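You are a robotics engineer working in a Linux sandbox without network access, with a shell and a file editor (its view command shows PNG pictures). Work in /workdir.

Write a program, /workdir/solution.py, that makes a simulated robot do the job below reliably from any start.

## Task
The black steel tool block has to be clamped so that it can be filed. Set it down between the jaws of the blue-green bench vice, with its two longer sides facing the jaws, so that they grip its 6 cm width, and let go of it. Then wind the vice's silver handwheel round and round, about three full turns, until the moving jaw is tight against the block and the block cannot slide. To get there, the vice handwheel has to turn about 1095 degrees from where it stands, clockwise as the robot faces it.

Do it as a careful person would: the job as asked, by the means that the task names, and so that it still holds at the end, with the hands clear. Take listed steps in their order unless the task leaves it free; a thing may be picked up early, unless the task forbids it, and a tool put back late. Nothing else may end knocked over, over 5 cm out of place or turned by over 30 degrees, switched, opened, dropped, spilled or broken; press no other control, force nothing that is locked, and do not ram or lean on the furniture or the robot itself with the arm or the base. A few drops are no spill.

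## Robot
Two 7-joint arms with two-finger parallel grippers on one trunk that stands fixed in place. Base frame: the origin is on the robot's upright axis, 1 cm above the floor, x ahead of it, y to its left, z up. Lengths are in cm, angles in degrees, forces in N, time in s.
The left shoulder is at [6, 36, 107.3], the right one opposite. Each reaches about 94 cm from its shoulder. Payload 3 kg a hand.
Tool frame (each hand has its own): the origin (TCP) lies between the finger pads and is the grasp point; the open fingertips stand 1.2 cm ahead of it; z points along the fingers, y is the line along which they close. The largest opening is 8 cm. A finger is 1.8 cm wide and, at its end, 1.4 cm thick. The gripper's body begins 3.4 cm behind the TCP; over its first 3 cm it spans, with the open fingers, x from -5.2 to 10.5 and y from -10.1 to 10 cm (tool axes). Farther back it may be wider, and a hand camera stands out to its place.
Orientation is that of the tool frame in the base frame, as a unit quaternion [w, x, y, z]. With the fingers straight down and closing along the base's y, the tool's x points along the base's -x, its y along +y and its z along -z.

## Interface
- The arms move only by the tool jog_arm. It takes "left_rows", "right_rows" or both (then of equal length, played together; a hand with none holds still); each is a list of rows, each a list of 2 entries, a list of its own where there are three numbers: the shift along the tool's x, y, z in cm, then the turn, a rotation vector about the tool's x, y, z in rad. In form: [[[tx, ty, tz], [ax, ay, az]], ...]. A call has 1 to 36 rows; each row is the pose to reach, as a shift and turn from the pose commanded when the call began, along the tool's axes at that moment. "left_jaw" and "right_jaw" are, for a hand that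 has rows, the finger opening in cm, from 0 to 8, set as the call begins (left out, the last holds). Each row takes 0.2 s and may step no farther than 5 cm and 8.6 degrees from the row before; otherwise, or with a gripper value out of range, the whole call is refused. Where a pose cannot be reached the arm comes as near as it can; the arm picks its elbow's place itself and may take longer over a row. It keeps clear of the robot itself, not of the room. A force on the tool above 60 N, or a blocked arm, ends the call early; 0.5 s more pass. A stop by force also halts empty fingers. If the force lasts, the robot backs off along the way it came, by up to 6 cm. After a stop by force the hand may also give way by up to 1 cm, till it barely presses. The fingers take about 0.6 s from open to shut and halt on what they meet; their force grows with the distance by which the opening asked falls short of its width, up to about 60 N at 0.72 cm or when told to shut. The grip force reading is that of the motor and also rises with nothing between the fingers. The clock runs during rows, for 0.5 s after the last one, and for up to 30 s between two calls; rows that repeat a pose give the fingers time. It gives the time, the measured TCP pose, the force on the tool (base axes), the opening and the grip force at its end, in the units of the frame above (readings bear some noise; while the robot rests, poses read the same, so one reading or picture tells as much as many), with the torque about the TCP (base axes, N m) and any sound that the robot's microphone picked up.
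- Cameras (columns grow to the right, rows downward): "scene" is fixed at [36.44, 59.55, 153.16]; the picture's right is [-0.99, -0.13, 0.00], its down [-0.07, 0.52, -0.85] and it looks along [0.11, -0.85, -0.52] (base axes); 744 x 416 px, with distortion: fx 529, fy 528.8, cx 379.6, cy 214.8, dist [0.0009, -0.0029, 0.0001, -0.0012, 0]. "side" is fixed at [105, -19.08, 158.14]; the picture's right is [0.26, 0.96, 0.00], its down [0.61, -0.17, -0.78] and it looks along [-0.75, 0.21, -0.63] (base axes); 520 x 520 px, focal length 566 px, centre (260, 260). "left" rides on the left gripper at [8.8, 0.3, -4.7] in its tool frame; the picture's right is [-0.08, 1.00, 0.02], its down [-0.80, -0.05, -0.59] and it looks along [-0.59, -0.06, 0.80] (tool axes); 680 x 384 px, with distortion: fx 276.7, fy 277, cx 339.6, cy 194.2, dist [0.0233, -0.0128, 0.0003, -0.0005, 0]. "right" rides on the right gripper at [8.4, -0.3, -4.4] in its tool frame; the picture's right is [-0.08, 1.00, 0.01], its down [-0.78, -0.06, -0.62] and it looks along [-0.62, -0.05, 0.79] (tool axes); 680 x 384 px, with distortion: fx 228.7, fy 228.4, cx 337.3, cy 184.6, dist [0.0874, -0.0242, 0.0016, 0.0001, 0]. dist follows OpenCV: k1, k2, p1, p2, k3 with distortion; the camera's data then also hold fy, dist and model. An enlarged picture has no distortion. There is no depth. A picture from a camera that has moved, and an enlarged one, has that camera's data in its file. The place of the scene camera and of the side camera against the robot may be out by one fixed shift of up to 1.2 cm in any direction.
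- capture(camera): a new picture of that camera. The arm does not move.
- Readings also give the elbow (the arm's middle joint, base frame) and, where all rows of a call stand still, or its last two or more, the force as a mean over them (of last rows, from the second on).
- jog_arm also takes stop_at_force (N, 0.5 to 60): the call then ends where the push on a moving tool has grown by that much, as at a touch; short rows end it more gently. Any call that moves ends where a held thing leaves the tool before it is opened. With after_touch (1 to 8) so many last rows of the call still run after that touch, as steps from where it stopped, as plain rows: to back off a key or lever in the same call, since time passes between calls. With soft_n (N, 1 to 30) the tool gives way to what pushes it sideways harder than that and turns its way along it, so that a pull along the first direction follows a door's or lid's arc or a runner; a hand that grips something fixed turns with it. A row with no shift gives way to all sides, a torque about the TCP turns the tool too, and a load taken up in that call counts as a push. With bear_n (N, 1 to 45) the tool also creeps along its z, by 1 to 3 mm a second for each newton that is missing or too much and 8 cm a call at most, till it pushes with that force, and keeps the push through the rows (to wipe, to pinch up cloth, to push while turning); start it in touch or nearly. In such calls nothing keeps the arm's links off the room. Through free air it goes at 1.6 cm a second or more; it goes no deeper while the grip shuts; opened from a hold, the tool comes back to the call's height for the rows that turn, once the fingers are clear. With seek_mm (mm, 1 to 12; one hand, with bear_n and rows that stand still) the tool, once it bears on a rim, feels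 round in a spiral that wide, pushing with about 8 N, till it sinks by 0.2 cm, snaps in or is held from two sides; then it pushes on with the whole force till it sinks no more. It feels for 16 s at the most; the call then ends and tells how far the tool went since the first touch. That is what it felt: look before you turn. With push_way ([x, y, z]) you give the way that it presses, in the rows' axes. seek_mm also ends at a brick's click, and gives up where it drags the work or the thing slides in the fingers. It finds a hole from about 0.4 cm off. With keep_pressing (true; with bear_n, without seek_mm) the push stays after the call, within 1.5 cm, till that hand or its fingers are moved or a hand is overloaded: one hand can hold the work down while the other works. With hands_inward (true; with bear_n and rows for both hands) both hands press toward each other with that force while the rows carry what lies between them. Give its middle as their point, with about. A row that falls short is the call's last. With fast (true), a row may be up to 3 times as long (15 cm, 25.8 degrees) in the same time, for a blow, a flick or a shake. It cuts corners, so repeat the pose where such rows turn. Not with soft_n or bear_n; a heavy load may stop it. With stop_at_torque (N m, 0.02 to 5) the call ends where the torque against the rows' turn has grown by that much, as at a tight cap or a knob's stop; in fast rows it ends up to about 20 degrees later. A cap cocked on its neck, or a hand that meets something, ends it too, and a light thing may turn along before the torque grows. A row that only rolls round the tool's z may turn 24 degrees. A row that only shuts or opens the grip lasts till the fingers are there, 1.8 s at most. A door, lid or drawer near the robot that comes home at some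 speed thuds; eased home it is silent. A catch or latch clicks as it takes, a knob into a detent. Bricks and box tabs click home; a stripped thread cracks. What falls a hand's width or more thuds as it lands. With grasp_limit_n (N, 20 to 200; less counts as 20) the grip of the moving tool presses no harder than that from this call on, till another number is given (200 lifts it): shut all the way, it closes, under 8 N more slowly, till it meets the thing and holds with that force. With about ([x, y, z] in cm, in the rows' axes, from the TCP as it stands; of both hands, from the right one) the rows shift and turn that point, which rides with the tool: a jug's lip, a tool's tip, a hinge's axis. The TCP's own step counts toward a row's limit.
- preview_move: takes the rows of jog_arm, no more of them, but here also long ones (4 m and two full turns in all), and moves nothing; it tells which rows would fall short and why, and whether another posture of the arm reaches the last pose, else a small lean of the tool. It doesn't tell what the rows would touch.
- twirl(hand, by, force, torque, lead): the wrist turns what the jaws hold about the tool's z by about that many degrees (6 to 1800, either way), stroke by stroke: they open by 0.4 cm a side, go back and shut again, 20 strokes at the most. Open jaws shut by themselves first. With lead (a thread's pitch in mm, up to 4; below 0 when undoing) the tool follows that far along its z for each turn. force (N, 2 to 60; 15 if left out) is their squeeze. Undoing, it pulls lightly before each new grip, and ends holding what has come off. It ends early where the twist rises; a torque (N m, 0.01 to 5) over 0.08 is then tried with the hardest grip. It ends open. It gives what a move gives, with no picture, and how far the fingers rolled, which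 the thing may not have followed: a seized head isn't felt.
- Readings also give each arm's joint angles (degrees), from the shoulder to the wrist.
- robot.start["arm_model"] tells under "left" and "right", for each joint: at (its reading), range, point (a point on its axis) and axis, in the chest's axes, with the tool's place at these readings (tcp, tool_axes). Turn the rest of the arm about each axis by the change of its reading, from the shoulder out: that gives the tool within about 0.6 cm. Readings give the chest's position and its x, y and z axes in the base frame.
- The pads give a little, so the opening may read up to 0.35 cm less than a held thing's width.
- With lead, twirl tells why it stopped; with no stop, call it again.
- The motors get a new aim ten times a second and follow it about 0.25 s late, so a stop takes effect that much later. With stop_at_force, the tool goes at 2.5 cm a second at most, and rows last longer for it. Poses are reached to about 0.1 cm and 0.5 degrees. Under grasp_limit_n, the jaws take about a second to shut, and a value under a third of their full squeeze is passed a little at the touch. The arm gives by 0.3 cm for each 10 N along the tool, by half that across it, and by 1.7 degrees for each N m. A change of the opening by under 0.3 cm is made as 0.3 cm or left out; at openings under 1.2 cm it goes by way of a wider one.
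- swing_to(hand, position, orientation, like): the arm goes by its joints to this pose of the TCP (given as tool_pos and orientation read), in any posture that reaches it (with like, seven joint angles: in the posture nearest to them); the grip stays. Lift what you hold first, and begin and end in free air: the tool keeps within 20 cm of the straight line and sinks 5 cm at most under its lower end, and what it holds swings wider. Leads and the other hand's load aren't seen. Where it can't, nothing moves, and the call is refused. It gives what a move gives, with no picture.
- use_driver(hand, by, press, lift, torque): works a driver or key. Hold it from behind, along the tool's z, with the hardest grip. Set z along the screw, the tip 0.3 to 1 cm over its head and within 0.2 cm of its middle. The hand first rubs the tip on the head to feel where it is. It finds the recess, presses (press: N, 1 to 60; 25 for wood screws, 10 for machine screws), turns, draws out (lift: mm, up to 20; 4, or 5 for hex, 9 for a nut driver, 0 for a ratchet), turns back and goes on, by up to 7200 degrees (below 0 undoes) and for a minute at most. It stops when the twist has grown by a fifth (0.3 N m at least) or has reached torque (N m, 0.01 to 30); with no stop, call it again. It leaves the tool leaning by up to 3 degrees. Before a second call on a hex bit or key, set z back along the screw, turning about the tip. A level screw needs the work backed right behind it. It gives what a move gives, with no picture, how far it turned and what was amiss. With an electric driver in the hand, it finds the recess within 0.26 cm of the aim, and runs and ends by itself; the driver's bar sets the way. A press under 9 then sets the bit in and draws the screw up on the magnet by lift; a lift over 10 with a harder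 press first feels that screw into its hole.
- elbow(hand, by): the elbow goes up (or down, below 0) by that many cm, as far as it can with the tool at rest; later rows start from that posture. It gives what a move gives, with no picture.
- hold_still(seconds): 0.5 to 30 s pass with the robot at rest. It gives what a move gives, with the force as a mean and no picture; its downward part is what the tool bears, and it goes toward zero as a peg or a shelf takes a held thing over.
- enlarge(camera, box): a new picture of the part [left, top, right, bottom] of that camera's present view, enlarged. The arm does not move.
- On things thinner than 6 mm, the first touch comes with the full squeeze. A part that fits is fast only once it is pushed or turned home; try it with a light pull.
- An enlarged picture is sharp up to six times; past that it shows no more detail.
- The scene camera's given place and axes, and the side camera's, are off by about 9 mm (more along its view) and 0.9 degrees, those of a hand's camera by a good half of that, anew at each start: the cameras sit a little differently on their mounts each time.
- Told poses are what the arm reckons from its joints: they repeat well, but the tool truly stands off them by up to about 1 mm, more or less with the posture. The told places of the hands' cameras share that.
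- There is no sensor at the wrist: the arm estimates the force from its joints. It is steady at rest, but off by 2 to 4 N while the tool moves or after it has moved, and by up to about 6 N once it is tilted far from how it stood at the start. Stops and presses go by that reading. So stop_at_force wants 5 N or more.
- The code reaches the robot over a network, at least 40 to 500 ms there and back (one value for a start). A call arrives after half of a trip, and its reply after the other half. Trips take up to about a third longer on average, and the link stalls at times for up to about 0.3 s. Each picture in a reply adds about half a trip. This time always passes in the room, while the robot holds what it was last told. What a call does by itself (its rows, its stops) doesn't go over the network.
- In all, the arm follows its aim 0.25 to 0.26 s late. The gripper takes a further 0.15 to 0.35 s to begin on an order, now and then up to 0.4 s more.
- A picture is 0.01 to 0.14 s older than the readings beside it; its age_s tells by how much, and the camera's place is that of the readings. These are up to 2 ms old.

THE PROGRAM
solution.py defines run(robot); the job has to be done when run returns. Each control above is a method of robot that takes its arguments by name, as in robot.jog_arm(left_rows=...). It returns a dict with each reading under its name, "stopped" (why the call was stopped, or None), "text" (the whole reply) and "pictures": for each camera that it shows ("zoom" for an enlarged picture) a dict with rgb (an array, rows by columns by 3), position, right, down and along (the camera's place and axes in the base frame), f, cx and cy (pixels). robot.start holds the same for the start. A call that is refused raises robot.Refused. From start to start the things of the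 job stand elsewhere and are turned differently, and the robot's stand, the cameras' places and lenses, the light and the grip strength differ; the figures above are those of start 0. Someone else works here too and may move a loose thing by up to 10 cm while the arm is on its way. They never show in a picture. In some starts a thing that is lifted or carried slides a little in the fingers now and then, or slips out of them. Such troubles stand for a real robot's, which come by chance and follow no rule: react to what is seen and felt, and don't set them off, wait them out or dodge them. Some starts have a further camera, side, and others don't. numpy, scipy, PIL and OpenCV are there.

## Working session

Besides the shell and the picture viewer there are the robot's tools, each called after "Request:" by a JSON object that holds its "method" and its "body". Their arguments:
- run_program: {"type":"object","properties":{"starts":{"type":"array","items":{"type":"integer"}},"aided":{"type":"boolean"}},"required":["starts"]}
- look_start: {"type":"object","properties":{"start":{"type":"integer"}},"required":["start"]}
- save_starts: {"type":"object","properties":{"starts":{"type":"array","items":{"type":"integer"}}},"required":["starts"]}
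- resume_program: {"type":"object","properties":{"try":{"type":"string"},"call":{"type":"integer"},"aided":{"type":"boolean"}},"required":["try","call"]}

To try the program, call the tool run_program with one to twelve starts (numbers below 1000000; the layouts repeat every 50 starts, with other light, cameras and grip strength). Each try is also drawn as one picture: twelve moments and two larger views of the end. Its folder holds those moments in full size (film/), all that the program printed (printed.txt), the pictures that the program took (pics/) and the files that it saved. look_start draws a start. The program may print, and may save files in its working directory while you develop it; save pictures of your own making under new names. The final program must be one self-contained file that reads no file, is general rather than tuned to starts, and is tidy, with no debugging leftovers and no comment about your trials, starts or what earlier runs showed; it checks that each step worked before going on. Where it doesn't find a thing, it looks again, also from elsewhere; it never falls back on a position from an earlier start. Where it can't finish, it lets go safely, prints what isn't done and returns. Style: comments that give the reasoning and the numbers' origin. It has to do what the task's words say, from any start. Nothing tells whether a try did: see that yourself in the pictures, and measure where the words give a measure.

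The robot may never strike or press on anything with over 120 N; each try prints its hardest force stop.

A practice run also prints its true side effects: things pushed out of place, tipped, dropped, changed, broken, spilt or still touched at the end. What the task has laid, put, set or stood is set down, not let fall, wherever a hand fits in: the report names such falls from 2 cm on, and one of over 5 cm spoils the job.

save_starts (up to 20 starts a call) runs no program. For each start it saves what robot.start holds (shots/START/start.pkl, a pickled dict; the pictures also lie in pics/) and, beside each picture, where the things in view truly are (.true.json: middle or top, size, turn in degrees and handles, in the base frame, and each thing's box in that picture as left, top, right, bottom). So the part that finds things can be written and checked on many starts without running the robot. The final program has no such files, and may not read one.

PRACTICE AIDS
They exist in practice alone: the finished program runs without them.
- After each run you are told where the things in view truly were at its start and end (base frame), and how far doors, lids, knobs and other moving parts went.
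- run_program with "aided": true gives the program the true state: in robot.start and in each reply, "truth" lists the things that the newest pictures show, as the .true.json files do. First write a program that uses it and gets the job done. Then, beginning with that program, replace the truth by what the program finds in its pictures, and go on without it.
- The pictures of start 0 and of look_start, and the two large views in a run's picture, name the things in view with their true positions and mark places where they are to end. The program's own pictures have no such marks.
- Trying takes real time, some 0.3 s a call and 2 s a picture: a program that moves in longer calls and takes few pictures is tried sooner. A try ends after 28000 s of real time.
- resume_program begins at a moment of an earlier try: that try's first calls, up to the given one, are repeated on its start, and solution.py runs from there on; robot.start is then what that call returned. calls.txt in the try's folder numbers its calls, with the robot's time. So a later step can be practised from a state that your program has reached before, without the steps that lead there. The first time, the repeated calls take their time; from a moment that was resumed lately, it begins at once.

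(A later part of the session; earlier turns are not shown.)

```bash
cd /workdir && ls && cat mk.sh && wc -l src/* && cat src/a_geom.py src/b_see.py
```

```text
__pycache__
dev
mk.sh
pics
runs
shots
sol_clean.py
solution.py
src
start0
tab.py
#!/bin/bash
cd /workdir; cat src/a_geom.py src/b_see.py src/c_arm.py src/d_job.py > solution.py
[ "$1" = final ] || cat dev/log.py >> solution.py
python3 -m py_compile solution.py
  239 src/a_geom.py
  311 src/b_see.py
  246 src/c_arm.py
  478 src/d_job.py
 1274 total
"""Set the black tool block between the jaws of the bench vice and wind the vice tight.

The vice and the block are found by fitting small solid models to the pictures. The same fit
finds how each camera sits on its mount, which is what makes it good to a millimetre or two.
The robot may stand askew, so arms and hand directions are chosen with a model of the arms.
Lengths are in cm, angles in degrees, forces in N. A pose is (position, rotation matrix).
"""
import itertools

import cv2
import numpy as np
from scipy import ndimage
from scipy.spatial import ConvexHull
from scipy.spatial.transform import Rotation

UP = np.array([0.0, 0.0, 1.0])
DOWN = np.diag([-1.0, 1.0, -1.0])  # fingers down, closing along y, camera toward the robot


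class Setback(Exception):
    """A step did not work; the message says what was seen or felt."""


# ------------------------------------------------------------------ geometry

def turn(vector):
    """Rotation matrix (or a stack of them) for a rotation vector in degrees."""
    return Rotation.from_rotvec(np.radians(vector)).as_matrix()


def turn_vector(matrix):
    return np.degrees(Rotation.from_matrix(matrix).as_rotvec())


def rot_x(angle):
    return turn([angle, 0, 0])


def rot_y(angle):
    return turn([0, angle, 0])


def rot_z(angle):
    return turn([0, 0, angle])


def wrap(angle, period=360):
    return (angle + period / 2) % period - period / 2


def bearing(vector):
    return np.degrees(np.arctan2(vector[1], vector[0]))


def length(vectors):
    return np.linalg.norm(vectors, axis=-1)


def grid(*axes):
    """Every combination of the given coordinates, one per row."""
    return np.stack(np.meshgrid(*axes, indexing="ij"), -1).reshape(-1, len(axes)).astype(float)


def box_distance(points, low, high):
    """Signed distance from points to an axis-parallel box."""
    beyond = np.maximum(np.subtract(low, points), np.subtract(points, high))
    return length(np.maximum(beyond, 0)) + np.minimum(beyond.max(-1), 0)


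def box(low, high, chamfer=0.0):
    """Corners of a box with chamfered edges."""
    middle, half = np.add(low, high) / 2, np.subtract(high, low) / 2
    signs = grid((-1, 1), (-1, 1), (-1, 1))
    corners = [middle + signs * (half - chamfer * (1 - axis)) for axis in np.eye(3)]
    return np.vstack(corners if chamfer else corners[:1])


def prism(start, end, radius, sides):
    """Corners of a prism whose axis runs along x or z, with one corner toward y."""
    axis = np.subtract(end, start) / length(np.subtract(end, start))
    ring = turn(np.outer(np.arange(sides) * 360 / sides, axis)) @ [0, radius, 0]
    return np.vstack([ring + start, ring + end])


class Shape:
    """A union of convex solids, each given as (corners, marked).

    A marked solid has the look that sets the thing off from its surroundings: a high value in
    the map of a View that `cue` names. Only the wiring of faces and edges is kept here; the
    methods take the corners where they stand now.
    """

    def __init__(self, cue, solids):
        self.cue = cue
        self.corners = np.vstack([points for points, _ in solids])
        self.solid = np.repeat(np.arange(len(solids)), [len(points) for points, _ in solids])
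        self.marked = np.array([int(marked) for _, marked in solids] + [0])  # last: no solid
        faces, edges, self.first_faces = [], [], []
        for index, (points, _) in enumerate(solids):
            offset = np.searchsorted(self.solid, index)
            hull = ConvexHull(points)
            planes = hull.equations
            # The hull comes as triangles; those in one plane make one face.
            leader = np.argmax(np.abs(planes[:, None] - planes).max(-1) < 1e-6, 1)
            leaders, face = np.unique(leader, return_inverse=True)
            face = face + len(faces)
            self.first_faces.append(len(faces))
            for k in leaders:
                a, b, c = points[hull.simplices[k]]
                outward = np.cross(b - a, c - a) @ planes[k, :3] > 0
                faces.append(hull.simplices[k][::1 if outward else -1] + offset)
            for k, corner in itertools.product(range(len(face)), range(3)):
                other = face[hull.neighbors[k, corner]]
                if face[k] < other:
                    edges.append([*np.delete(hull.simplices[k], corner) + offset, face[k], other])
        self.faces, self.edges = np.array(faces), np.array(edges)

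    def planes(self, corners):
        a, b, c = corners[self.faces].transpose(1, 0, 2)
        normals = np.cross(b - a, c - a)
        normals /= length(normals)[:, None]
        return normals, np.sum(normals * a, 1)

    def cast(self, corners, eye, points):
        """For rays from the eye through the points: how far along each first meets a solid
        (1 is at the point), and which solid that is (-1 for none)."""
        normals, offsets = self.planes(corners)
        slope = (points - eye) @ normals.T + 1e-12
        along = (offsets - normals @ eye) / slope
        enter = np.maximum.reduceat(np.where(slope < 0, along, 0), self.first_faces, 1)
        leave = np.minimum.reduceat(np.where(slope > 0, along, np.inf), self.first_faces, 1)
        enter[enter > leave - 1e-4] = np.inf
        return enter.min(1), np.where(np.isfinite(enter.min(1)), enter.argmin(1), -1)

    def edge_samples(self, corners, eye):
        """Points every 4 mm on the outlines and sharp creases that show from the eye, each as
        its edge's two corners and its share of the way between them."""
        normals, offsets = self.planes(corners)
        facing = (normals @ eye > offsets)[self.edges[:, 2:]].sum(1)
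        sharp = np.sum(normals[self.edges[:, 2]] * normals[self.edges[:, 3]], 1) < 0.75
        edges = self.edges[(facing == 1) | ((facing == 2) & sharp)]
        counts = np.ceil(length(corners[edges[:, 0]] - corners[edges[:, 1]]) / 0.4).astype(int)
        share = np.concatenate([(np.arange(n) + 0.5) / n for n in counts])[:, None]
        a, b = np.repeat(edges[:, :2], counts, 0).T
        shown = self.cast(corners, eye, between(corners, a, b, share))[0] > 0.998
        return a[shown], b[shown], share[shown]


def between(corners, a, b, share):
    return corners[a] + share * (corners[b] - corners[a])


# ------------------------------------------------------------------ the things
# Sizes were measured by triangulation in close pictures, for a block 6 cm wide. The whole
# workplace comes up to 8 % larger or smaller, so one scale is fitted along with the vice.

# Vice frame: origin on the bench under the middle of the open gap, x along the screw and away
# from the handwheel, z up.
BED, JAW_TOP, HALF_GAP, SCREW_HEIGHT = 5.6, 8.8, 3.9, 7.3
WHEEL_FACE, PEG_END, PEG_RADIUS, CRANK = -15.55, -20.1, 1.0, 3.6
PITCH = 0.6  # the task's three turns close the gap from 7.8 to 6 cm
VICE = Shape("teal", [
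    (prism((PEG_END, 0, SCREW_HEIGHT), (WHEEL_FACE, 0, SCREW_HEIGHT), PEG_RADIUS, 16), False),
    (box((-7.7, -6, 5.8), (-4.4, 6, JAW_TOP), 0.5), True),  # moving jaw
    (box((-4.4, -5.9, 5.7), (-HALF_GAP, 5.9, 8.7)), False),  # its black plate
    (box((4.4, -6, 5), (12.3, 6, JAW_TOP), 0.6), True),  # fixed jaw
    (box((HALF_GAP, -5.9, 5.7), (4.4, 5.9, 8.7)), False),  # its black plate
    (box((-12.7, -6.5, 0), (12.3, 6.5, 5), 0.6), True),  # base
    (box((-9.6, -4.8, 5), (4.2, 4.8, BED)), False),  # steel bed
    (box((-12.7, -3, 5), (-10.15, 3, 9.5), 0.5), True),  # the screw's bearing
    (prism((WHEEL_FACE, 0, SCREW_HEIGHT), (-14.3, 0, SCREW_HEIGHT), 5, 32), False),  # wheel
    (prism((-14.3, 0, SCREW_HEIGHT), (-12.7, 0, SCREW_HEIGHT), 1.2, 12), False),  # hub
    (prism((-10.15, 0, SCREW_HEIGHT), (-5, 0, SCREW_HEIGHT), 0.75, 12), False),  # screw
    (prism((9.3, 4, JAW_TOP), (9.3, 4, 8.95), 0.6, 12), False),  # two bolt heads
    (prism((9.3, -4, JAW_TOP), (9.3, -4, 8.95), 0.6, 12), False),
])
PEG_CORNERS, SLIDING_CORNERS = VICE.solid == 0, np.isin(VICE.solid, (1, 2))

# What an arm has to stay out of, as boxes in the vice frame; the vice is bolted to the bench.
ROOM = [
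    ((-12.7, -6.5, 0), (12.3, 6.5, BED)),  # vice base
    ((-7.7, -6, 0), (12.3, 6, JAW_TOP)),  # jaws
    ((-14.3, -3, 0), (-7.7, 3, 9.5)),  # bearing and screw
    ((PEG_END, -5, 2.3), (-14.3, 5, 12.3)),  # handwheel, with the peg at any angle
    ((-1.8, -1.8, 0), (2.7, 1.8, 11.6)),  # the block's boss, once it is in the vice
    ((-14, -13, -95), (50, 150, 0)),  # bench
    ((-13, 6.5, 0), (50, 150, 4.2)),  # the layer in which hand tools lie on it
    ((8, 42, 0), (50, 95, 30)),  # wire wheel machine
    ((-12, -100, -95), (60, -21.5, 47)),  # blast cabinet
]

# Block frame: origin in the middle of its foot, x along the longer sides. An eight-sided boss
# stands on the body, with corners on both axes, and two bright pins lie on one diagonal.
HALF_LENGTH, HALF_WIDTH, BODY_TOP, BOSS_TOP, BOSS_RADIUS = 3.5, 3.0, 3.5, 6.0, 1.8
BOSS_FLATS = 2 * BOSS_RADIUS * np.cos(np.pi / 8)
SLACK = 2 * (HALF_GAP - HALF_WIDTH)  # how far the moving jaw goes till it clamps
PINS = np.array([[2.5, 2.0, 3.65], [-2.5, -2.0, 3.65]])
BLOCK = Shape("dark", [
    (box((-HALF_LENGTH, -HALF_WIDTH, 0), (HALF_LENGTH, HALF_WIDTH, BODY_TOP), 0.4), True),
    (np.vstack([prism(BODY_TOP * UP, (BOSS_TOP - 0.15) * UP, BOSS_RADIUS, 8),
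                prism(BODY_TOP * UP, BOSS_TOP * UP, BOSS_RADIUS - 0.15, 8)]), True),  # chamfered
    *[(prism(pin - 0.15 * UP, pin, 0.4, 12), False) for pin in PINS],
])


class Vice:
    """The vice as it stands, from the values x, y, z, yaw, scale, wheel (the peg's angle,
    clockwise from the top) and travel (how far the moving jaw is in)."""

    def __init__(self, values):
        self.values = np.array(values, float)
        self.origin = self.values[:3]
        self.yaw, self.scale, self.wheel, self.travel = self.values[3:]
        self.axes = rot_z(self.yaw)

    def at(self, local):
        return self.origin + self.scale * np.asarray(local, float) @ self.axes.T

    def local(self, points):
        return (points - self.origin) @ self.axes / self.scale

    def wound(self, wheel, travel):
        return Vice([*self.values[:5], wheel, travel])

    def corners(self):
        local = VICE.corners.copy()
        local[PEG_CORNERS] += rot_x(self.wheel) @ (CRANK * UP)
        local[SLIDING_CORNERS, 0] += self.travel
        return self.at(local)

    def room_distance(self, points):
        local = self.local(points)
        return self.scale * np.min([box_distance(local, *limits) for limits in ROOM], 0)


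def block_corners(pose, scale):
    return pose[0] + scale * BLOCK.corners @ pose[1].T


# ------------------------------------------------------------------ seeing

HANDS = ("left", "right")
# How far a camera may sit off its told place (cm) and axes (degrees), as the interface states.
HAND_MOUNT, FIXED_MOUNT = [0.4] * 3 + [0.4] * 3, [0.8] * 3 + [0.7] * 3
# A thing counts as seen if this share of its edges shows. That is well over chance, by which one
# edge in three is found within 1 pixel where 3 are searched.
SEEN = 0.58


def tool_pose(reply, hand):
    w, x, y, z = reply[hand + "_orientation"]
    return np.array(reply[hand + "_tool_pos"], float), Rotation.from_quat([x, y, z, w]).as_matrix()


def pick(image, pixels):
    """Bilinear samples of an image at an array of (column, row); 0 outside it."""
    where = [pixels[..., 1], pixels[..., 0]]
    return ndimage.map_coordinates(image, where, order=1, output=np.float32)


class View:
    """One picture, the maps made from it, and its camera.

    `mount` is the camera's mounting error (shift and turn in its own axes). All views of one
    camera share that array, and fits refine it in place.
    """

    def __init__(self, camera, picture, mount, reply):
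        self.camera, self.mount = camera, mount
        self.place = np.array(picture["position"], float)
        self.axes = np.array([picture["right"], picture["down"], picture["along"]], float).T
        self.focal = np.array([picture["f"], picture.get("fy", picture["f"])])
        self.centre = np.array([picture["cx"], picture["cy"]])
        self.distortion = picture.get("dist", np.zeros(5))
        rgb = cv2.GaussianBlur(np.asarray(picture["rgb"], np.float32), (0, 0), 0.7)
        self.colour = np.sqrt(rgb + 10).transpose(2, 0, 1)  # the root evens out the grain
        self.dark = -np.log(rgb.mean(2) + 12)  # in logs, contrast doesn't depend on the light
        self.teal = self.teal_map(cv2.GaussianBlur(rgb, (0, 0), 1.0))
        self.free = np.zeros(rgb.shape[:2], np.uint8)  # 1 where neither border nor finger is
        self.free[4:-4, 4:-4] = 1
        if camera in HANDS:
            position, axes = tool_pose(reply, camera)
            # A finger's tip and root with 0.6 cm all round, for the mounting error.
            finger = np.vstack([box((-1.5, -0.6, -1.2), (1.5, 2, 1.8)),
                                box((-1.7, -0.3, -5), (1.7, 3.4, -3))])
            finger[:, 1] += reply[camera + "_gripper_width"] / 2
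            for side in (1, -1):
                pixels = self.project(position + (finger * [1, side, 1]) @ axes.T)
                cv2.fillConvexPoly(self.free, cv2.convexHull(pixels.astype(np.int32)), 0)

    @staticmethod
    def teal_map(rgb):
        """0 to 1: green and blue about equal, and both well over red."""
        logs = np.log(rgb + 8)
        tint = logs - logs.mean(2, keepdims=True)
        greyish = (length(tint) < 0.22) & (rgb.mean(2) > 50)
        if greyish.any():  # floor, wall and robot are grey: their tint is the camera's cast
            logs = logs - np.median(tint[greyish], 0)
        red, green, blue = logs.transpose(2, 0, 1)
        strength = (green + blue) / 2 - red
        hue = (blue - green) / np.maximum(strength, 0.05)  # green paint < -0.5, blue paint > 0.7
        return np.clip(strength / 0.2 - 0.3, 0, 1) * np.clip(3 - 5 * np.abs(hue - 0.05), 0, 1)

    @property
    def eye(self):
        return self.place + self.axes @ self.mount[:3]

    def project(self, points):
        seen = (points - self.eye) @ (self.axes @ turn(self.mount[3:]))
        depth = np.maximum(seen[..., 2], 1e-3)
        x, y = seen[..., 0] / depth, seen[..., 1] / depth
        x, y = np.clip(x, -5, 5), np.clip(y, -5, 5)
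        r2 = np.minimum(x * x + y * y, 3)  # beyond the picture the lens formula folds back
        k1, k2, p1, p2, k3 = self.distortion
        gain = 1 + r2 * (k1 + r2 * (k2 + r2 * k3))
        bent = [x * gain + 2 * p1 * x * y + p2 * (r2 + 2 * x * x),
                y * gain + 2 * p2 * x * y + p1 * (r2 + 2 * y * y)]
        return np.stack(bent, -1) * self.focal + self.centre

    def sample(self, image, points):
        """The map's values where the points show, and whether they are in free view."""
        pixels = self.project(points)
        return pick(image, pixels), pick(self.free, pixels) > 0.5


class Matches:
    """For points on a model's edges, the picture's edge within `reach` pixels across each.

    With a long reach only the borders of the marked solids are sought, with their sign, since
    those can't be mixed up. With a short one, any edge of any colour counts. The search can be
    kept to a `part` of the model (a mask of corners), and to what the `vice` doesn't hide.
    """

    def __init__(self, view, shape, corners, reach, part=None, vice=None):
        a, b, share = shape.edge_samples(corners, view.eye)
        points, along = between(corners, a, b, share), corners[b] - corners[a]
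        pixels = view.project(points)
        tangent = view.project(points + 0.01 * along) - pixels
        tangent /= length(tangent)[:, None] + 1e-12
        normal = tangent[:, ::-1] * [1, -1]
        steps = np.arange(-reach - 1, reach + 1.01, 0.5)
        line = pixels[:, None] + steps[:, None] * normal[:, None]
        band = np.array([line + k * tangent[:, None] for k in (-1, 0, 1)])
        usable = pick(view.free, pixels) > 0.5
        if part is not None:
            usable &= part[a]
        if vice is not None:
            usable &= VICE.cast(vice.corners(), view.eye, points)[0] > 0.98
        if reach > 3:
            across = np.cross(along, points - view.eye)  # the 3-D way of `normal`
            across *= 0.1 / length(across)[:, None]
            ahead, behind = (shape.marked[shape.cast(corners, view.eye, points + way)[1]]
                             for way in (across, -across))
            profile = pick(getattr(view, shape.cue), band).mean(0)
            # Times 4 brings the cue's steps to the size of the colour's.
            slope = 4 * (profile[:, 2:] - profile[:, :-2]) * (ahead - behind)[:, None]
            usable &= ahead != behind
        else:
            profile = np.stack([pick(channel, band).mean(0) for channel in view.colour], -1)
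            slope = length(profile[:, 2:] - profile[:, :-2])
        before, middle, after, steps = slope[:, :-2], slope[:, 1:-1], slope[:, 2:], steps[2:-2]
        merit = middle * (middle > before) * (middle >= after) * np.exp(-1.5 * (steps / reach) ** 2)
        best = np.arange(len(merit)), merit.argmax(1)
        bend = np.minimum(before[best] - 2 * middle[best] + after[best], -1e-6)
        offset = steps[best[1]] + 0.25 * (before[best] - after[best]) / bend  # parabola's peak
        found = usable & (merit[best] > 0.12)  # weaker steps are grain
        self.sought = usable.sum()
        self.where = a[found], b[found], share[found]
        self.target = (pixels + offset[:, None] * normal)[found]
        self.normal, self.weight = normal[found], np.minimum(middle[best] / 0.6, 1)[found]
        self.view = view

    def misses(self, corners):
        """How many pixels each model point lies off its edge."""
        pixels = self.view.project(between(corners, *self.where))
        return np.sum((pixels - self.target) * self.normal, 1)


def fit(views, shape, corners_of, guess, spread, reaches, calibrate=False, **limits):
    """Refine the values `guess` (uncertain by `spread`) until corners_of(values) lies on the
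    views' edges. With `calibrate`, the cameras' mounting errors are refined too."""
    mounts = {view.camera: view.mount for view in views} if calibrate else {}
    count = len(guess)
    state = np.concatenate([guess, *mounts.values()])
    prior = np.concatenate([guess, np.zeros(6 * len(mounts))])
    unit = np.concatenate([spread, *[HAND_MOUNT if c in HANDS else FIXED_MOUNT for c in mounts]])

    def adopt(values):
        for mount, error in zip(mounts.values(), values[count:].reshape(-1, 6)):
            mount[:] = error
        return corners_of(values[:count])

    def misses(matches, values):
        corners = adopt(values)
        return np.concatenate([m.misses(corners) for m in matches])

    for reach in reaches:
        matches = [Matches(view, shape, adopt(state), reach, **limits) for view in views]
        miss = misses(matches, state)
        slopes = np.array([misses(matches, state + 1e-3 * d) - miss for d in np.diag(unit)]) / 1e-3
        strength = np.concatenate([m.weight for m in matches])
        step = np.zeros(len(state))
        for _ in range(6):  # least squares, reweighted so that wrong matches lose their say
            weight = strength / (1 + ((miss + step @ slopes) / (0.3 * reach)) ** 2) / reach
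            step = -np.linalg.solve(slopes * weight @ slopes.T + np.eye(len(state)),
                                    slopes @ (weight * miss) + (state - prior) / unit)
        state = state + step * unit
    adopt(state)
    return state[:count]


def agreement(views, shape, corners, **limits):
    """The share of the model's visible edges that the pictures show within a pixel."""
    matches = [Matches(view, shape, corners, 3, **limits) for view in views]
    hits = sum(np.sum(np.abs(m.misses(corners)) < 1) for m in matches)
    return hits / max(sum(m.sought for m in matches), 30)


def fit_vice(views, vice, reaches):
    """Refine the vice's place and size, and with them the cameras."""
    def placed(values):
        return Vice([*values, vice.wheel, vice.travel])

    return placed(fit(views, VICE, lambda values: placed(values).corners(), vice.values[:5],
                      [2, 2, 2, 5, 0.03], reaches, calibrate=True))


def read_wheel_and_jaw(views, vice):
    """Try every angle of the peg and every place of the moving jaw against the pictures. The
    peg takes views from two sides, as one line of sight crosses its circle twice."""
    def best(options, part):
        return max(options, key=lambda v: agreement(views, VICE, v.corners(), part=part))

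    vice = best([vice.wound(a, vice.travel) for a in range(-180, 180, 2)], PEG_CORNERS)
    vice = best([vice.wound(vice.wheel, t) for t in np.arange(-1.5, 2.5, 0.08)], SLIDING_CORNERS)
    return vice.wound(*fit(views, VICE, lambda values: vice.wound(*values).corners(),
                           vice.values[5:], [2, 0.1], (3, 2)))


def find_vice(views):
    """Search all that the arms can reach for the vice's pattern of blue-green; None if absent."""
    low, size = np.array([-10, -110, 62]), (130, 220, 60)
    cells = grid(*map(np.arange, size))
    votes = np.zeros(len(cells))
    for view in views:
        teal, free = view.sample(cv2.GaussianBlur(view.teal, (0, 0), 2), cells + low)
        votes += (teal - 0.3) * free  # a hand may hide it, so "not teal" counts for less
    votes = votes.reshape(size)
    # Teal: the tops of both jaws and of the bearing, and the base's flanks. Not teal: the gap,
    # where bed and plates show, and the air all round.
    pattern = [(grid((6, 8.5, 11), (-4.5, -1.5, 1.5, 4.5), [JAW_TOP]), 1),
               (grid([-6], (-5, -2.5, 0, 2.5, 5), [JAW_TOP]), 1),
               (grid([-11.4], (-2, 0, 2), [9.5]), 0.5),
               (grid((-11, -6, 0, 6, 11), (-6, 6), [4]), 0.5),
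               (grid((-1.5, 0, 1.5), (-3, 0, 3), [7.5]), -1),
               (grid((-12, -6, 0, 6, 12), (-11, 11), [6]), -1),
               (grid((-19, 17), (-6, 0, 6), [6]), -1)]
    seeds = cells[np.argsort(ndimage.uniform_filter(votes, (5, 5, 1)).ravel())[-6000:]]
    guesses = []
    for yaw in range(-90, 91, 6):  # the handwheel faces the robot, more or less
        origins = seeds - rot_z(yaw) @ [8.5, 0, JAW_TOP]  # a seed stands for the fixed jaw's top
        score = 0
        for points, weight in pattern:
            where = (origins[:, None] + points @ rot_z(yaw).T).transpose(2, 0, 1)
            score = score + weight * ndimage.map_coordinates(votes, where, order=0).mean(1)
        guesses.append((score.max(), *(origins[score.argmax()] + low), yaw, 1, 0, 0))
    for _, *values in sorted(guesses, reverse=True)[:3]:
        vice = fit_vice(views, Vice(values), (20, 16, 12, 9, 6, 4, 3, 2))
        if sum(agreement([view], VICE, vice.corners()) > SEEN for view in views) >= 2:
            return vice
        for view in views:
            view.mount[:] = 0
    return None


def pin_places(view, vice, floor):
    """The likeliest places of a block's pin, were the block standing at the height `floor` of
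    the vice frame: small spots that are brighter than everything right round them."""
    xs, ys = np.arange(-22, 32, 0.15), np.arange(-14, 52, 0.15)  # the bench within reach
    points = vice.at(grid(xs, ys, [floor + PINS[0, 2]]))
    dark, free = (a.reshape(len(xs), -1) for a in view.sample(view.dark, points))
    dark = cv2.GaussianBlur(dark, (0, 0), 1)
    ring = np.abs(length(grid(range(-6, 7), range(-6, 7))).reshape(13, 13) - 5) < 0.5  # 0.75 cm
    spot = (cv2.erode(dark, ring.astype(np.uint8)) - dark) * free
    peaks = np.flatnonzero((spot == cv2.dilate(spot, np.ones((9, 9)))) & (spot > 0.1))
    return points[peaks[np.argsort(-spot.ravel()[peaks])[:12]]]


def block_likeness(view, feet, axes, scale):
    """How much the view looks like an upright block at each of the poses: about 1 if so, 0 or
    less if not. Pins must be bright, the body evenly dark, and the outline darker inside."""
    def sample(local):
        return view.sample(view.dark, feet[:, None] + scale * local @ axes.transpose(0, 2, 1))

    eye = np.einsum("nij,ni->nj", axes, view.eye - feet) / scale
    inside = grid(np.linspace(-2.8, 2.8, 5), np.linspace(-2.3, 2.3, 5), (0.6, BODY_TOP))
    body, free = sample(inside[length(inside[:, None] - PINS).min(1) > 1])
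    shade = np.quantile(body, 0.15, axis=1)
    sight = eye[:, None] - PINS
    at_boss_top = PINS + sight * (BOSS_TOP - PINS[0, 2]) / sight[..., 2:]
    behind_boss = np.minimum(length(at_boss_top[..., :2]),
                             length((at_boss_top + PINS)[..., :2] / 2)) < BOSS_RADIUS + 0.2
    pins, shown = sample(PINS)
    pins = np.where(shown & ~behind_boss, np.clip((shade[:, None] - pins) / 0.35 - 1, -1, 1), 0.3)
    outline = 0
    for way, half, side in (((1, 0, 0), HALF_LENGTH, (0, 2.2, 0)), ((0, 1, 0), HALF_WIDTH, (2.7, 0, 0))):
        for out in (np.array(way), -np.array(way)):
            # A side that faces the camera ends at its foot, any other at its top.
            height = np.where(eye @ out > half, 0.3, BODY_TOP - 0.3)[:, None, None]
            edge = half * out + np.outer(np.linspace(-1, 1, 5), side) + height * UP
            step = sample(edge - 0.35 * out)[0] - sample(edge + 0.35 * out)[0]
            outline = outline + np.clip(step / 0.3, -0.5, 1).mean(1) / 4
    black = np.clip((shade - np.median(view.dark)) / 0.5, -2, 1)
    return (0.45 * pins.mean(1) + 0.35 * outline + 0.2 * black) * (free.mean(1) > 0.7)


def spot_block(views, vice):
    """The best pose for an upright block on the bench or in the vice, and its likeness."""
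    best = None, 0.0
    for floor in (0, BED):
        pins = np.vstack([pin_places(view, vice, floor) for view in views])
        axes = np.tile(turn(np.outer(np.arange(0, 360, 4), UP)), (len(pins), 1, 1))
        feet = np.repeat(pins, 90, 0) - vice.scale * axes @ PINS[0]
        on_vice = np.all(np.abs(vice.local(feet)[:, :2]) < ((2, 6) if floor else (15, 9)), 1)
        feet, axes = feet[on_vice == bool(floor)], axes[on_vice == bool(floor)]
        if len(feet):
            likeness = [block_likeness(view, feet, axes, vice.scale) for view in views]
            score = length(np.maximum(likeness, 0).T)  # a view in which it is hidden has no veto
            if score.max() > best[1]:
                best = (feet[score.argmax()], axes[score.argmax()]), score.max()
    return best


def fit_block(view, pose, vice, spread):
    """Refine a block's pose. `spread` says how far it may shift, and turn about its boss, along
    the base's axes."""
    boss = vice.scale * (BODY_TOP + BOSS_TOP) / 2 * UP

    def moved(change):
        axes = turn(change[3:]) @ pose[1]
        return pose[0] + change[:3] + (pose[1] - axes) @ boss, axes

    return moved(fit([view], BLOCK, lambda change: block_corners(moved(change), vice.scale),
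                     np.zeros(6), spread, (16, 11, 7, 5, 3, 2), vice=vice))


def block_agreement(view, pose, vice):
    return agreement([view], BLOCK, block_corners(pose, vice.scale), vice=vice)
```

```bash
cd /workdir && cat src/c_arm.py
```

```text
# ------------------------------------------------------------------ the arms

# Points on the hand in the tool frame: the body, the lump on its -x side, the camera on its
# stalk, and the outsides of the fingers as they stand open round the boss.
HAND = np.vstack([grid((-2.5, 0, 2.5), np.linspace(-10.1, 10.1, 11), (-3.4, -7, -10.5)),
                  grid([-5.2], (-2.5, 0, 2.5), (-3.4, -7.5)),
                  grid((7, 11.5), (-2, 2), (-3.4, -8)),
                  grid([0], (-4.4, 4.4), [-0.5]), grid([0], (-5.5, 5.5), [-2.5])])
# Balls (place in the tool frame, radius) round the wrist and the hand.
WRIST_BALLS = np.array([(0, 0, -25, 5.5), (0, 0, -18, 5), (0, 0, -12, 5), (0, 7, -7, 3.5),
                        (0, -7, -7, 3.5), (9, 0, -6, 2.5)])
SHELF = (-21, -50, 0), (14.5, 50, 74)  # the trunk's shelf, which carries the arms
COLUMN_RADIUS = 7.5  # of an arm between the shelf and its shoulder


def rotate(matrices, vectors):
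    return np.einsum("...ij,...j->...i", matrices, vectors)


def angle_about(axis, a, b):
    """The turn about the axis that takes a toward b."""
    return np.degrees(np.arctan2(np.cross(a, b) @ axis, np.sum(a * b, -1) - (a @ axis) * (b @ axis)))


def two_turns(outer, inner, a, b, branch):
    """Turns about two axes, square to each other, that take a to b, and whether they exist."""
    along_outer, along_inner = b @ outer, a @ inner
    rest = np.sum(a * a, -1) - along_outer ** 2 - along_inner ** 2
    halfway = (np.outer(along_outer, outer) + np.outer(along_inner, inner)
               + np.outer(branch * np.sqrt(np.abs(rest)), np.cross(outer, inner)))
    return angle_about(outer, halfway, b), angle_about(inner, a, halfway), rest >= 0


def hand_axes(yaw, pitch):
    """The hand pointing down, leant about its closing line (above 0 the camera rises), then
    turned about the upright."""
    return rot_z(yaw) @ rot_y(pitch) @ DOWN


def hand_clearance(pose, vice):
    """The least distance from the hand and wrist to the room."""
    position, axes = pose
    wrist = vice.room_distance(position + WRIST_BALLS[:3, :3] @ axes.T) - WRIST_BALLS[:3, 3]
    return min(vice.room_distance(position + HAND @ axes.T).min(), wrist.min())


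def raised(pose, height):
    return pose[0] + height * UP, pose[1]


def backed(pose, distance):
    return pose[0] - distance * pose[1][:, 2], pose[1]


class Linkage:
    """One arm's joints, from robot.start["arm_model"]: which postures reach a pose, how easily."""

    def __init__(self, start, hand):
        model = start["arm_model"][hand]
        chest, origin = np.array(start["chest axes"]), np.array(start["chest position"])
        self.rest = np.array(model["at"])
        self.low, self.high = np.array(model["range"]).T
        self.points = origin + np.array(model["point"]) @ chest
        self.axes = np.array(model["axis"]) @ chest
        self.axes /= length(self.axes)[:, None]
        self.tcp = origin + np.array(model["tcp"]) @ chest
        self.tool = (np.array(model["tool_axes"]) @ chest).T
        self.shoulder = self.points[0]

    def postures(self, pose):
        """All postures that reach the pose, with the last joint in steps of 4 degrees. That
        joint fixes the wrist; the wrist's distance gives the elbow, and the rest follows."""
        def spin(joint, angles):
            return turn(np.outer(angles, self.axes[joint]))

        last, wrist_branch, shoulder_branch = grid(
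            np.arange(self.low[6] + 2, self.high[6], 4), (1, -1), (1, -1)).T
        shoulder, elbow, wrist, flange = self.points[[0, 3, 4, 6]]
        d7 = last - self.rest[6]
        whole = pose[1] @ self.tool.T
        six = whole @ spin(6, -d7)
        goal = pose[0] + whole @ (flange - self.tcp) + six @ (wrist - flange)
        upper, fore = length(shoulder - elbow), length(wrist - elbow)
        cosine = (upper ** 2 + fore ** 2 - length(goal - shoulder) ** 2) / (2 * upper * fore)
        bend = angle_about(self.axes[3], shoulder - elbow, wrist - elbow)
        d4 = np.sign(bend) * np.degrees(np.arccos(np.clip(cosine, -1, 1))) - bend
        d5, d6, wrist_ok = two_turns(
            self.axes[4], self.axes[5], rotate(six.transpose(0, 2, 1), shoulder - goal),
            (shoulder - elbow) @ spin(3, d4) + elbow - wrist, wrist_branch)
        three = six @ spin(5, -d6) @ spin(4, -d5) @ spin(3, -d4)
        d1, d2, shoulder_ok = two_turns(
            self.axes[0], self.axes[1], np.tile(self.axes[2], (len(d7), 1)), three @ self.axes[2],
            shoulder_branch)
        d3 = angle_about(self.axes[2], self.axes[3],
                         spin(1, -d2) @ spin(0, -d1) @ three @ self.axes[3])
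        middle = (self.low + self.high) / 2
        joints = middle + wrap(self.rest + np.c_[d1, d2, d3, d4, d5, d6, d7] - middle)
        in_range = np.all((joints > self.low) & (joints < self.high), 1)
        return joints[(np.abs(cosine) < 1) & wrist_ok & shoulder_ok & in_range]

    def balls(self, joints):
        """Centres (per posture) and radii of balls that cover the arm; five for the elbow and
        forearm, then WRIST_BALLS."""
        forearm = (self.points[3] - self.points[4]) @ self.axes[4] * self.axes[4]
        centres = np.vstack([self.points[3], self.points[4] + np.outer((0.9, 0.6, 0.3, 0), forearm),
                             self.tcp + WRIST_BALLS[:, :3] @ self.tool.T])
        centres = np.tile(centres, (len(joints), 1, 1))
        for joint in range(6, -1, -1):
            spin = turn(np.outer(joints[:, joint] - self.rest[joint], self.axes[joint]))
            moved = centres[:, 5 if joint > 3 else 0:]
            moved[:] = self.points[joint] + rotate(spin[:, None], moved - self.points[joint])
        return centres, np.r_[7.5, 6.5, 6.5, 7, 7, WRIST_BALLS[:, 3]]

    def ease(self, pose, vice):
        """How easily the pose is held (1 with room to spare in every way, 0 only just, below 0
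        not at all), and in which posture."""
        joints = self.postures(pose)
        if not len(joints):
            return -1.0, self.rest
        centres, radii = self.balls(joints)
        own = [box_distance(centres, *SHELF)]
        for shoulder in (self.shoulder, self.shoulder * [1, -1, 1]):
            own.append(box_distance(centres, shoulder * [1, 1, 0], shoulder) - COLUMN_RADIUS)
        spare = [np.minimum(joints - self.low, self.high - joints).min(1) / 25,
                 (joints[:, 3] - 27) / 30,  # the elbow's offsets make 27 degrees the full stretch
                 (np.min(own, 0) - radii).min(1) / 5,
                 (vice.room_distance(centres[:, :5]) - radii[:5]).min(1) / 8]
        # Straight moves from the usual elbow-up posture don't lead to much rolled links.
        rolled = np.abs(joints[:, [2, 4]]) / 100
        ease = np.minimum(np.min(spare, 0), 1) * (1 - 0.1 * np.sum(rolled ** 3, 1))
        return ease.max(), joints[ease.argmax()]


class Arm:
    """Moves one hand through poses in the base frame."""

    def __init__(self, robot, hand):
        self.robot, self.hand = robot, hand
        self.side = 1 if hand == "left" else -1
        self.linkage = Linkage(robot.start, hand)
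        self.reply = robot.start
        self.pose = self.measured  # the commanded pose, which rows are reckoned from
        self.calibrated = False  # whether its camera's mounting error is known
        picture = robot.start["pictures"][hand]
        self.camera = (picture["position"] - self.pose[0]) @ self.pose[1]
        # A line of sight a little over the picture's middle, clear of the fingers.
        self.sight = (np.array(picture["along"]) - 0.15 * np.array(picture["down"])) @ self.pose[1]

    @property
    def measured(self):
        return tool_pose(self.reply, self.hand)

    def reading(self, name):
        return np.array(self.reply[f"{self.hand}_{name}"])

    def rows(self, poses):
        position, axes = self.pose
        return {self.hand + "_rows": [[((p - position) @ axes).tolist(),
                                       np.radians(turn_vector(axes.T @ r)).tolist()] for p, r in poses]}

    def follow(self, poses, jaw=None, **options):
        """Pass through the poses, a row each. False if the move was stopped or fell short."""
        if jaw is not None:
            options[self.hand + "_jaw"] = float(jaw)
        for first in range(0, len(poses), 36):
            part = poses[first:first + 36]
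            self.reply = self.robot.jog_arm(**self.rows(part), **options)
            if self.reply["stopped"] or "out of reach" in self.reply["text"]:
                self.pose = self.measured
                return False
            self.pose = part[-1]
        return True

    def can_follow(self, poses):
        thinned = poses[::-1][::len(poses) // 36 + 1][::-1]
        return "fall short" not in self.robot.preview_move(**self.rows(thinned))["text"]

    def lean_and_yaw(self, pose, last_joint):
        """Split an orientation into a lean from straight down and a yaw. The yaw is counted as
        the last joint counts it, so that no turn goes through that joint's stop."""
        position, axes = pose
        lean = np.cross(-UP, axes[:, 2])
        lean *= np.degrees(np.arctan2(length(lean), -axes[2, 2])) / max(length(lean), 1e-9)
        expected = bearing(position - self.linkage.shoulder) + self.side * last_joint
        return lean, expected + wrap(bearing(turn(-lean) @ -axes[:, 0]) - expected)

    def path(self, goal, via, step, last_joint=None):
        """Rows from here through the points `via` to the goal, turning evenly on the way: the
        shorter way round, or else the way that brings the last joint near to `last_joint`."""
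        lean, yaw = self.lean_and_yaw(self.pose, self.reading("joint angles")[6])
        end_lean, end_yaw = self.lean_and_yaw(goal, last_joint or 0)
        if last_joint is None:
            end_yaw = yaw + wrap(end_yaw - yaw)
        # The lean swings round with the yaw if it then changes less: a load stays level so.
        swing = min((0, end_yaw - yaw), key=lambda angle: length(rot_z(angle) @ lean - end_lean))
        change = rot_z(-swing) @ end_lean - lean
        points = np.array([self.pose[0], *via, goal[0]])
        gone = np.r_[0, np.cumsum(length(np.diff(points, axis=0)) + 1e-6)]
        count = int(max(gone[-1] / step, (length(change) + abs(end_yaw - yaw)) / 8)) + 1
        return [(np.array([np.interp(share * gone[-1], gone, axis) for axis in points.T]),
                 turn(rot_z(share * swing) @ (lean + share * change))
                 @ hand_axes(yaw + share * (end_yaw - yaw), 0))
                for share in np.arange(1, count + 1) / count]

    def move(self, goal, step=2.0, **options):
        return self.follow(self.path(goal, [], step), **options)

    def grip(self, opening, **options):
        """Set the fingers and give the opening that they come to."""
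        self.follow([self.pose], jaw=opening, **options)
        return float(self.reading("gripper_width"))

    def travel(self, goal, vice, step=3.0, **options):
        """Go to a pose through free air: straight if that is clear and within reach, else by
        the shortest detour (higher, back from the bench, or away from the cabinet) that is."""
        here, there = self.pose[0], goal[0]
        shifts = grid((0, -10, -22), (0, 10, 22), (0, 8, 18))[1:] @ vice.axes.T
        detours = [[]] + [[here + share * (there - here) + shift]
                          for shift in shifts for share in (0, 0.5, 1)]
        detours.sort(key=lambda via: length(np.diff([here, *via, there], axis=0)).sum())
        needed = min(3, hand_clearance(self.pose, vice) - 0.2, hand_clearance(goal, vice) - 0.2)
        last_joint = self.linkage.ease(goal, vice)[1][6]
        paths = (self.path(goal, via, step, way) for via in detours for way in (last_joint, None))
        clear = (path for path in paths if all(hand_clearance(p, vice) > needed for p in path))
        for path in itertools.islice(clear, 24):
            if self.can_follow(path):
                # The repeated pose lets the arm settle before a picture is taken.
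                if not self.follow(path + path[-1:], **options):
                    reason = self.reply["stopped"] or "out of reach"
                    raise Setback(f"the {self.hand} arm did not get through ({reason})")
                return
        raise Setback(f"the {self.hand} arm has no clear way to {np.round(there)}")

    def view_pose(self, target, swivel, pitch, vice):
        """A pose from which the camera sees the target 25 cm off, as near as is easy to the one
        with this pitch that is swivelled so far outward from the arm's own direction."""
        ahead = bearing(target - self.linkage.shoulder)
        options = []
        for yaw, lean in grid(swivel + np.array([0, -20, 20, -40, 40]), range(pitch, -46, -15)):
            axes = hand_axes(ahead + self.side * yaw, lean)
            pose = target - axes @ (self.camera + 25 * self.sight), axes
            ease = min(self.linkage.ease(pose, vice)[0], hand_clearance(pose, vice) / 6, 0.7)
            options.append((ease - 0.003 * (abs(yaw - swivel) + abs(lean - pitch)), pose))
        return max(options, key=lambda option: option[0])[1]
```

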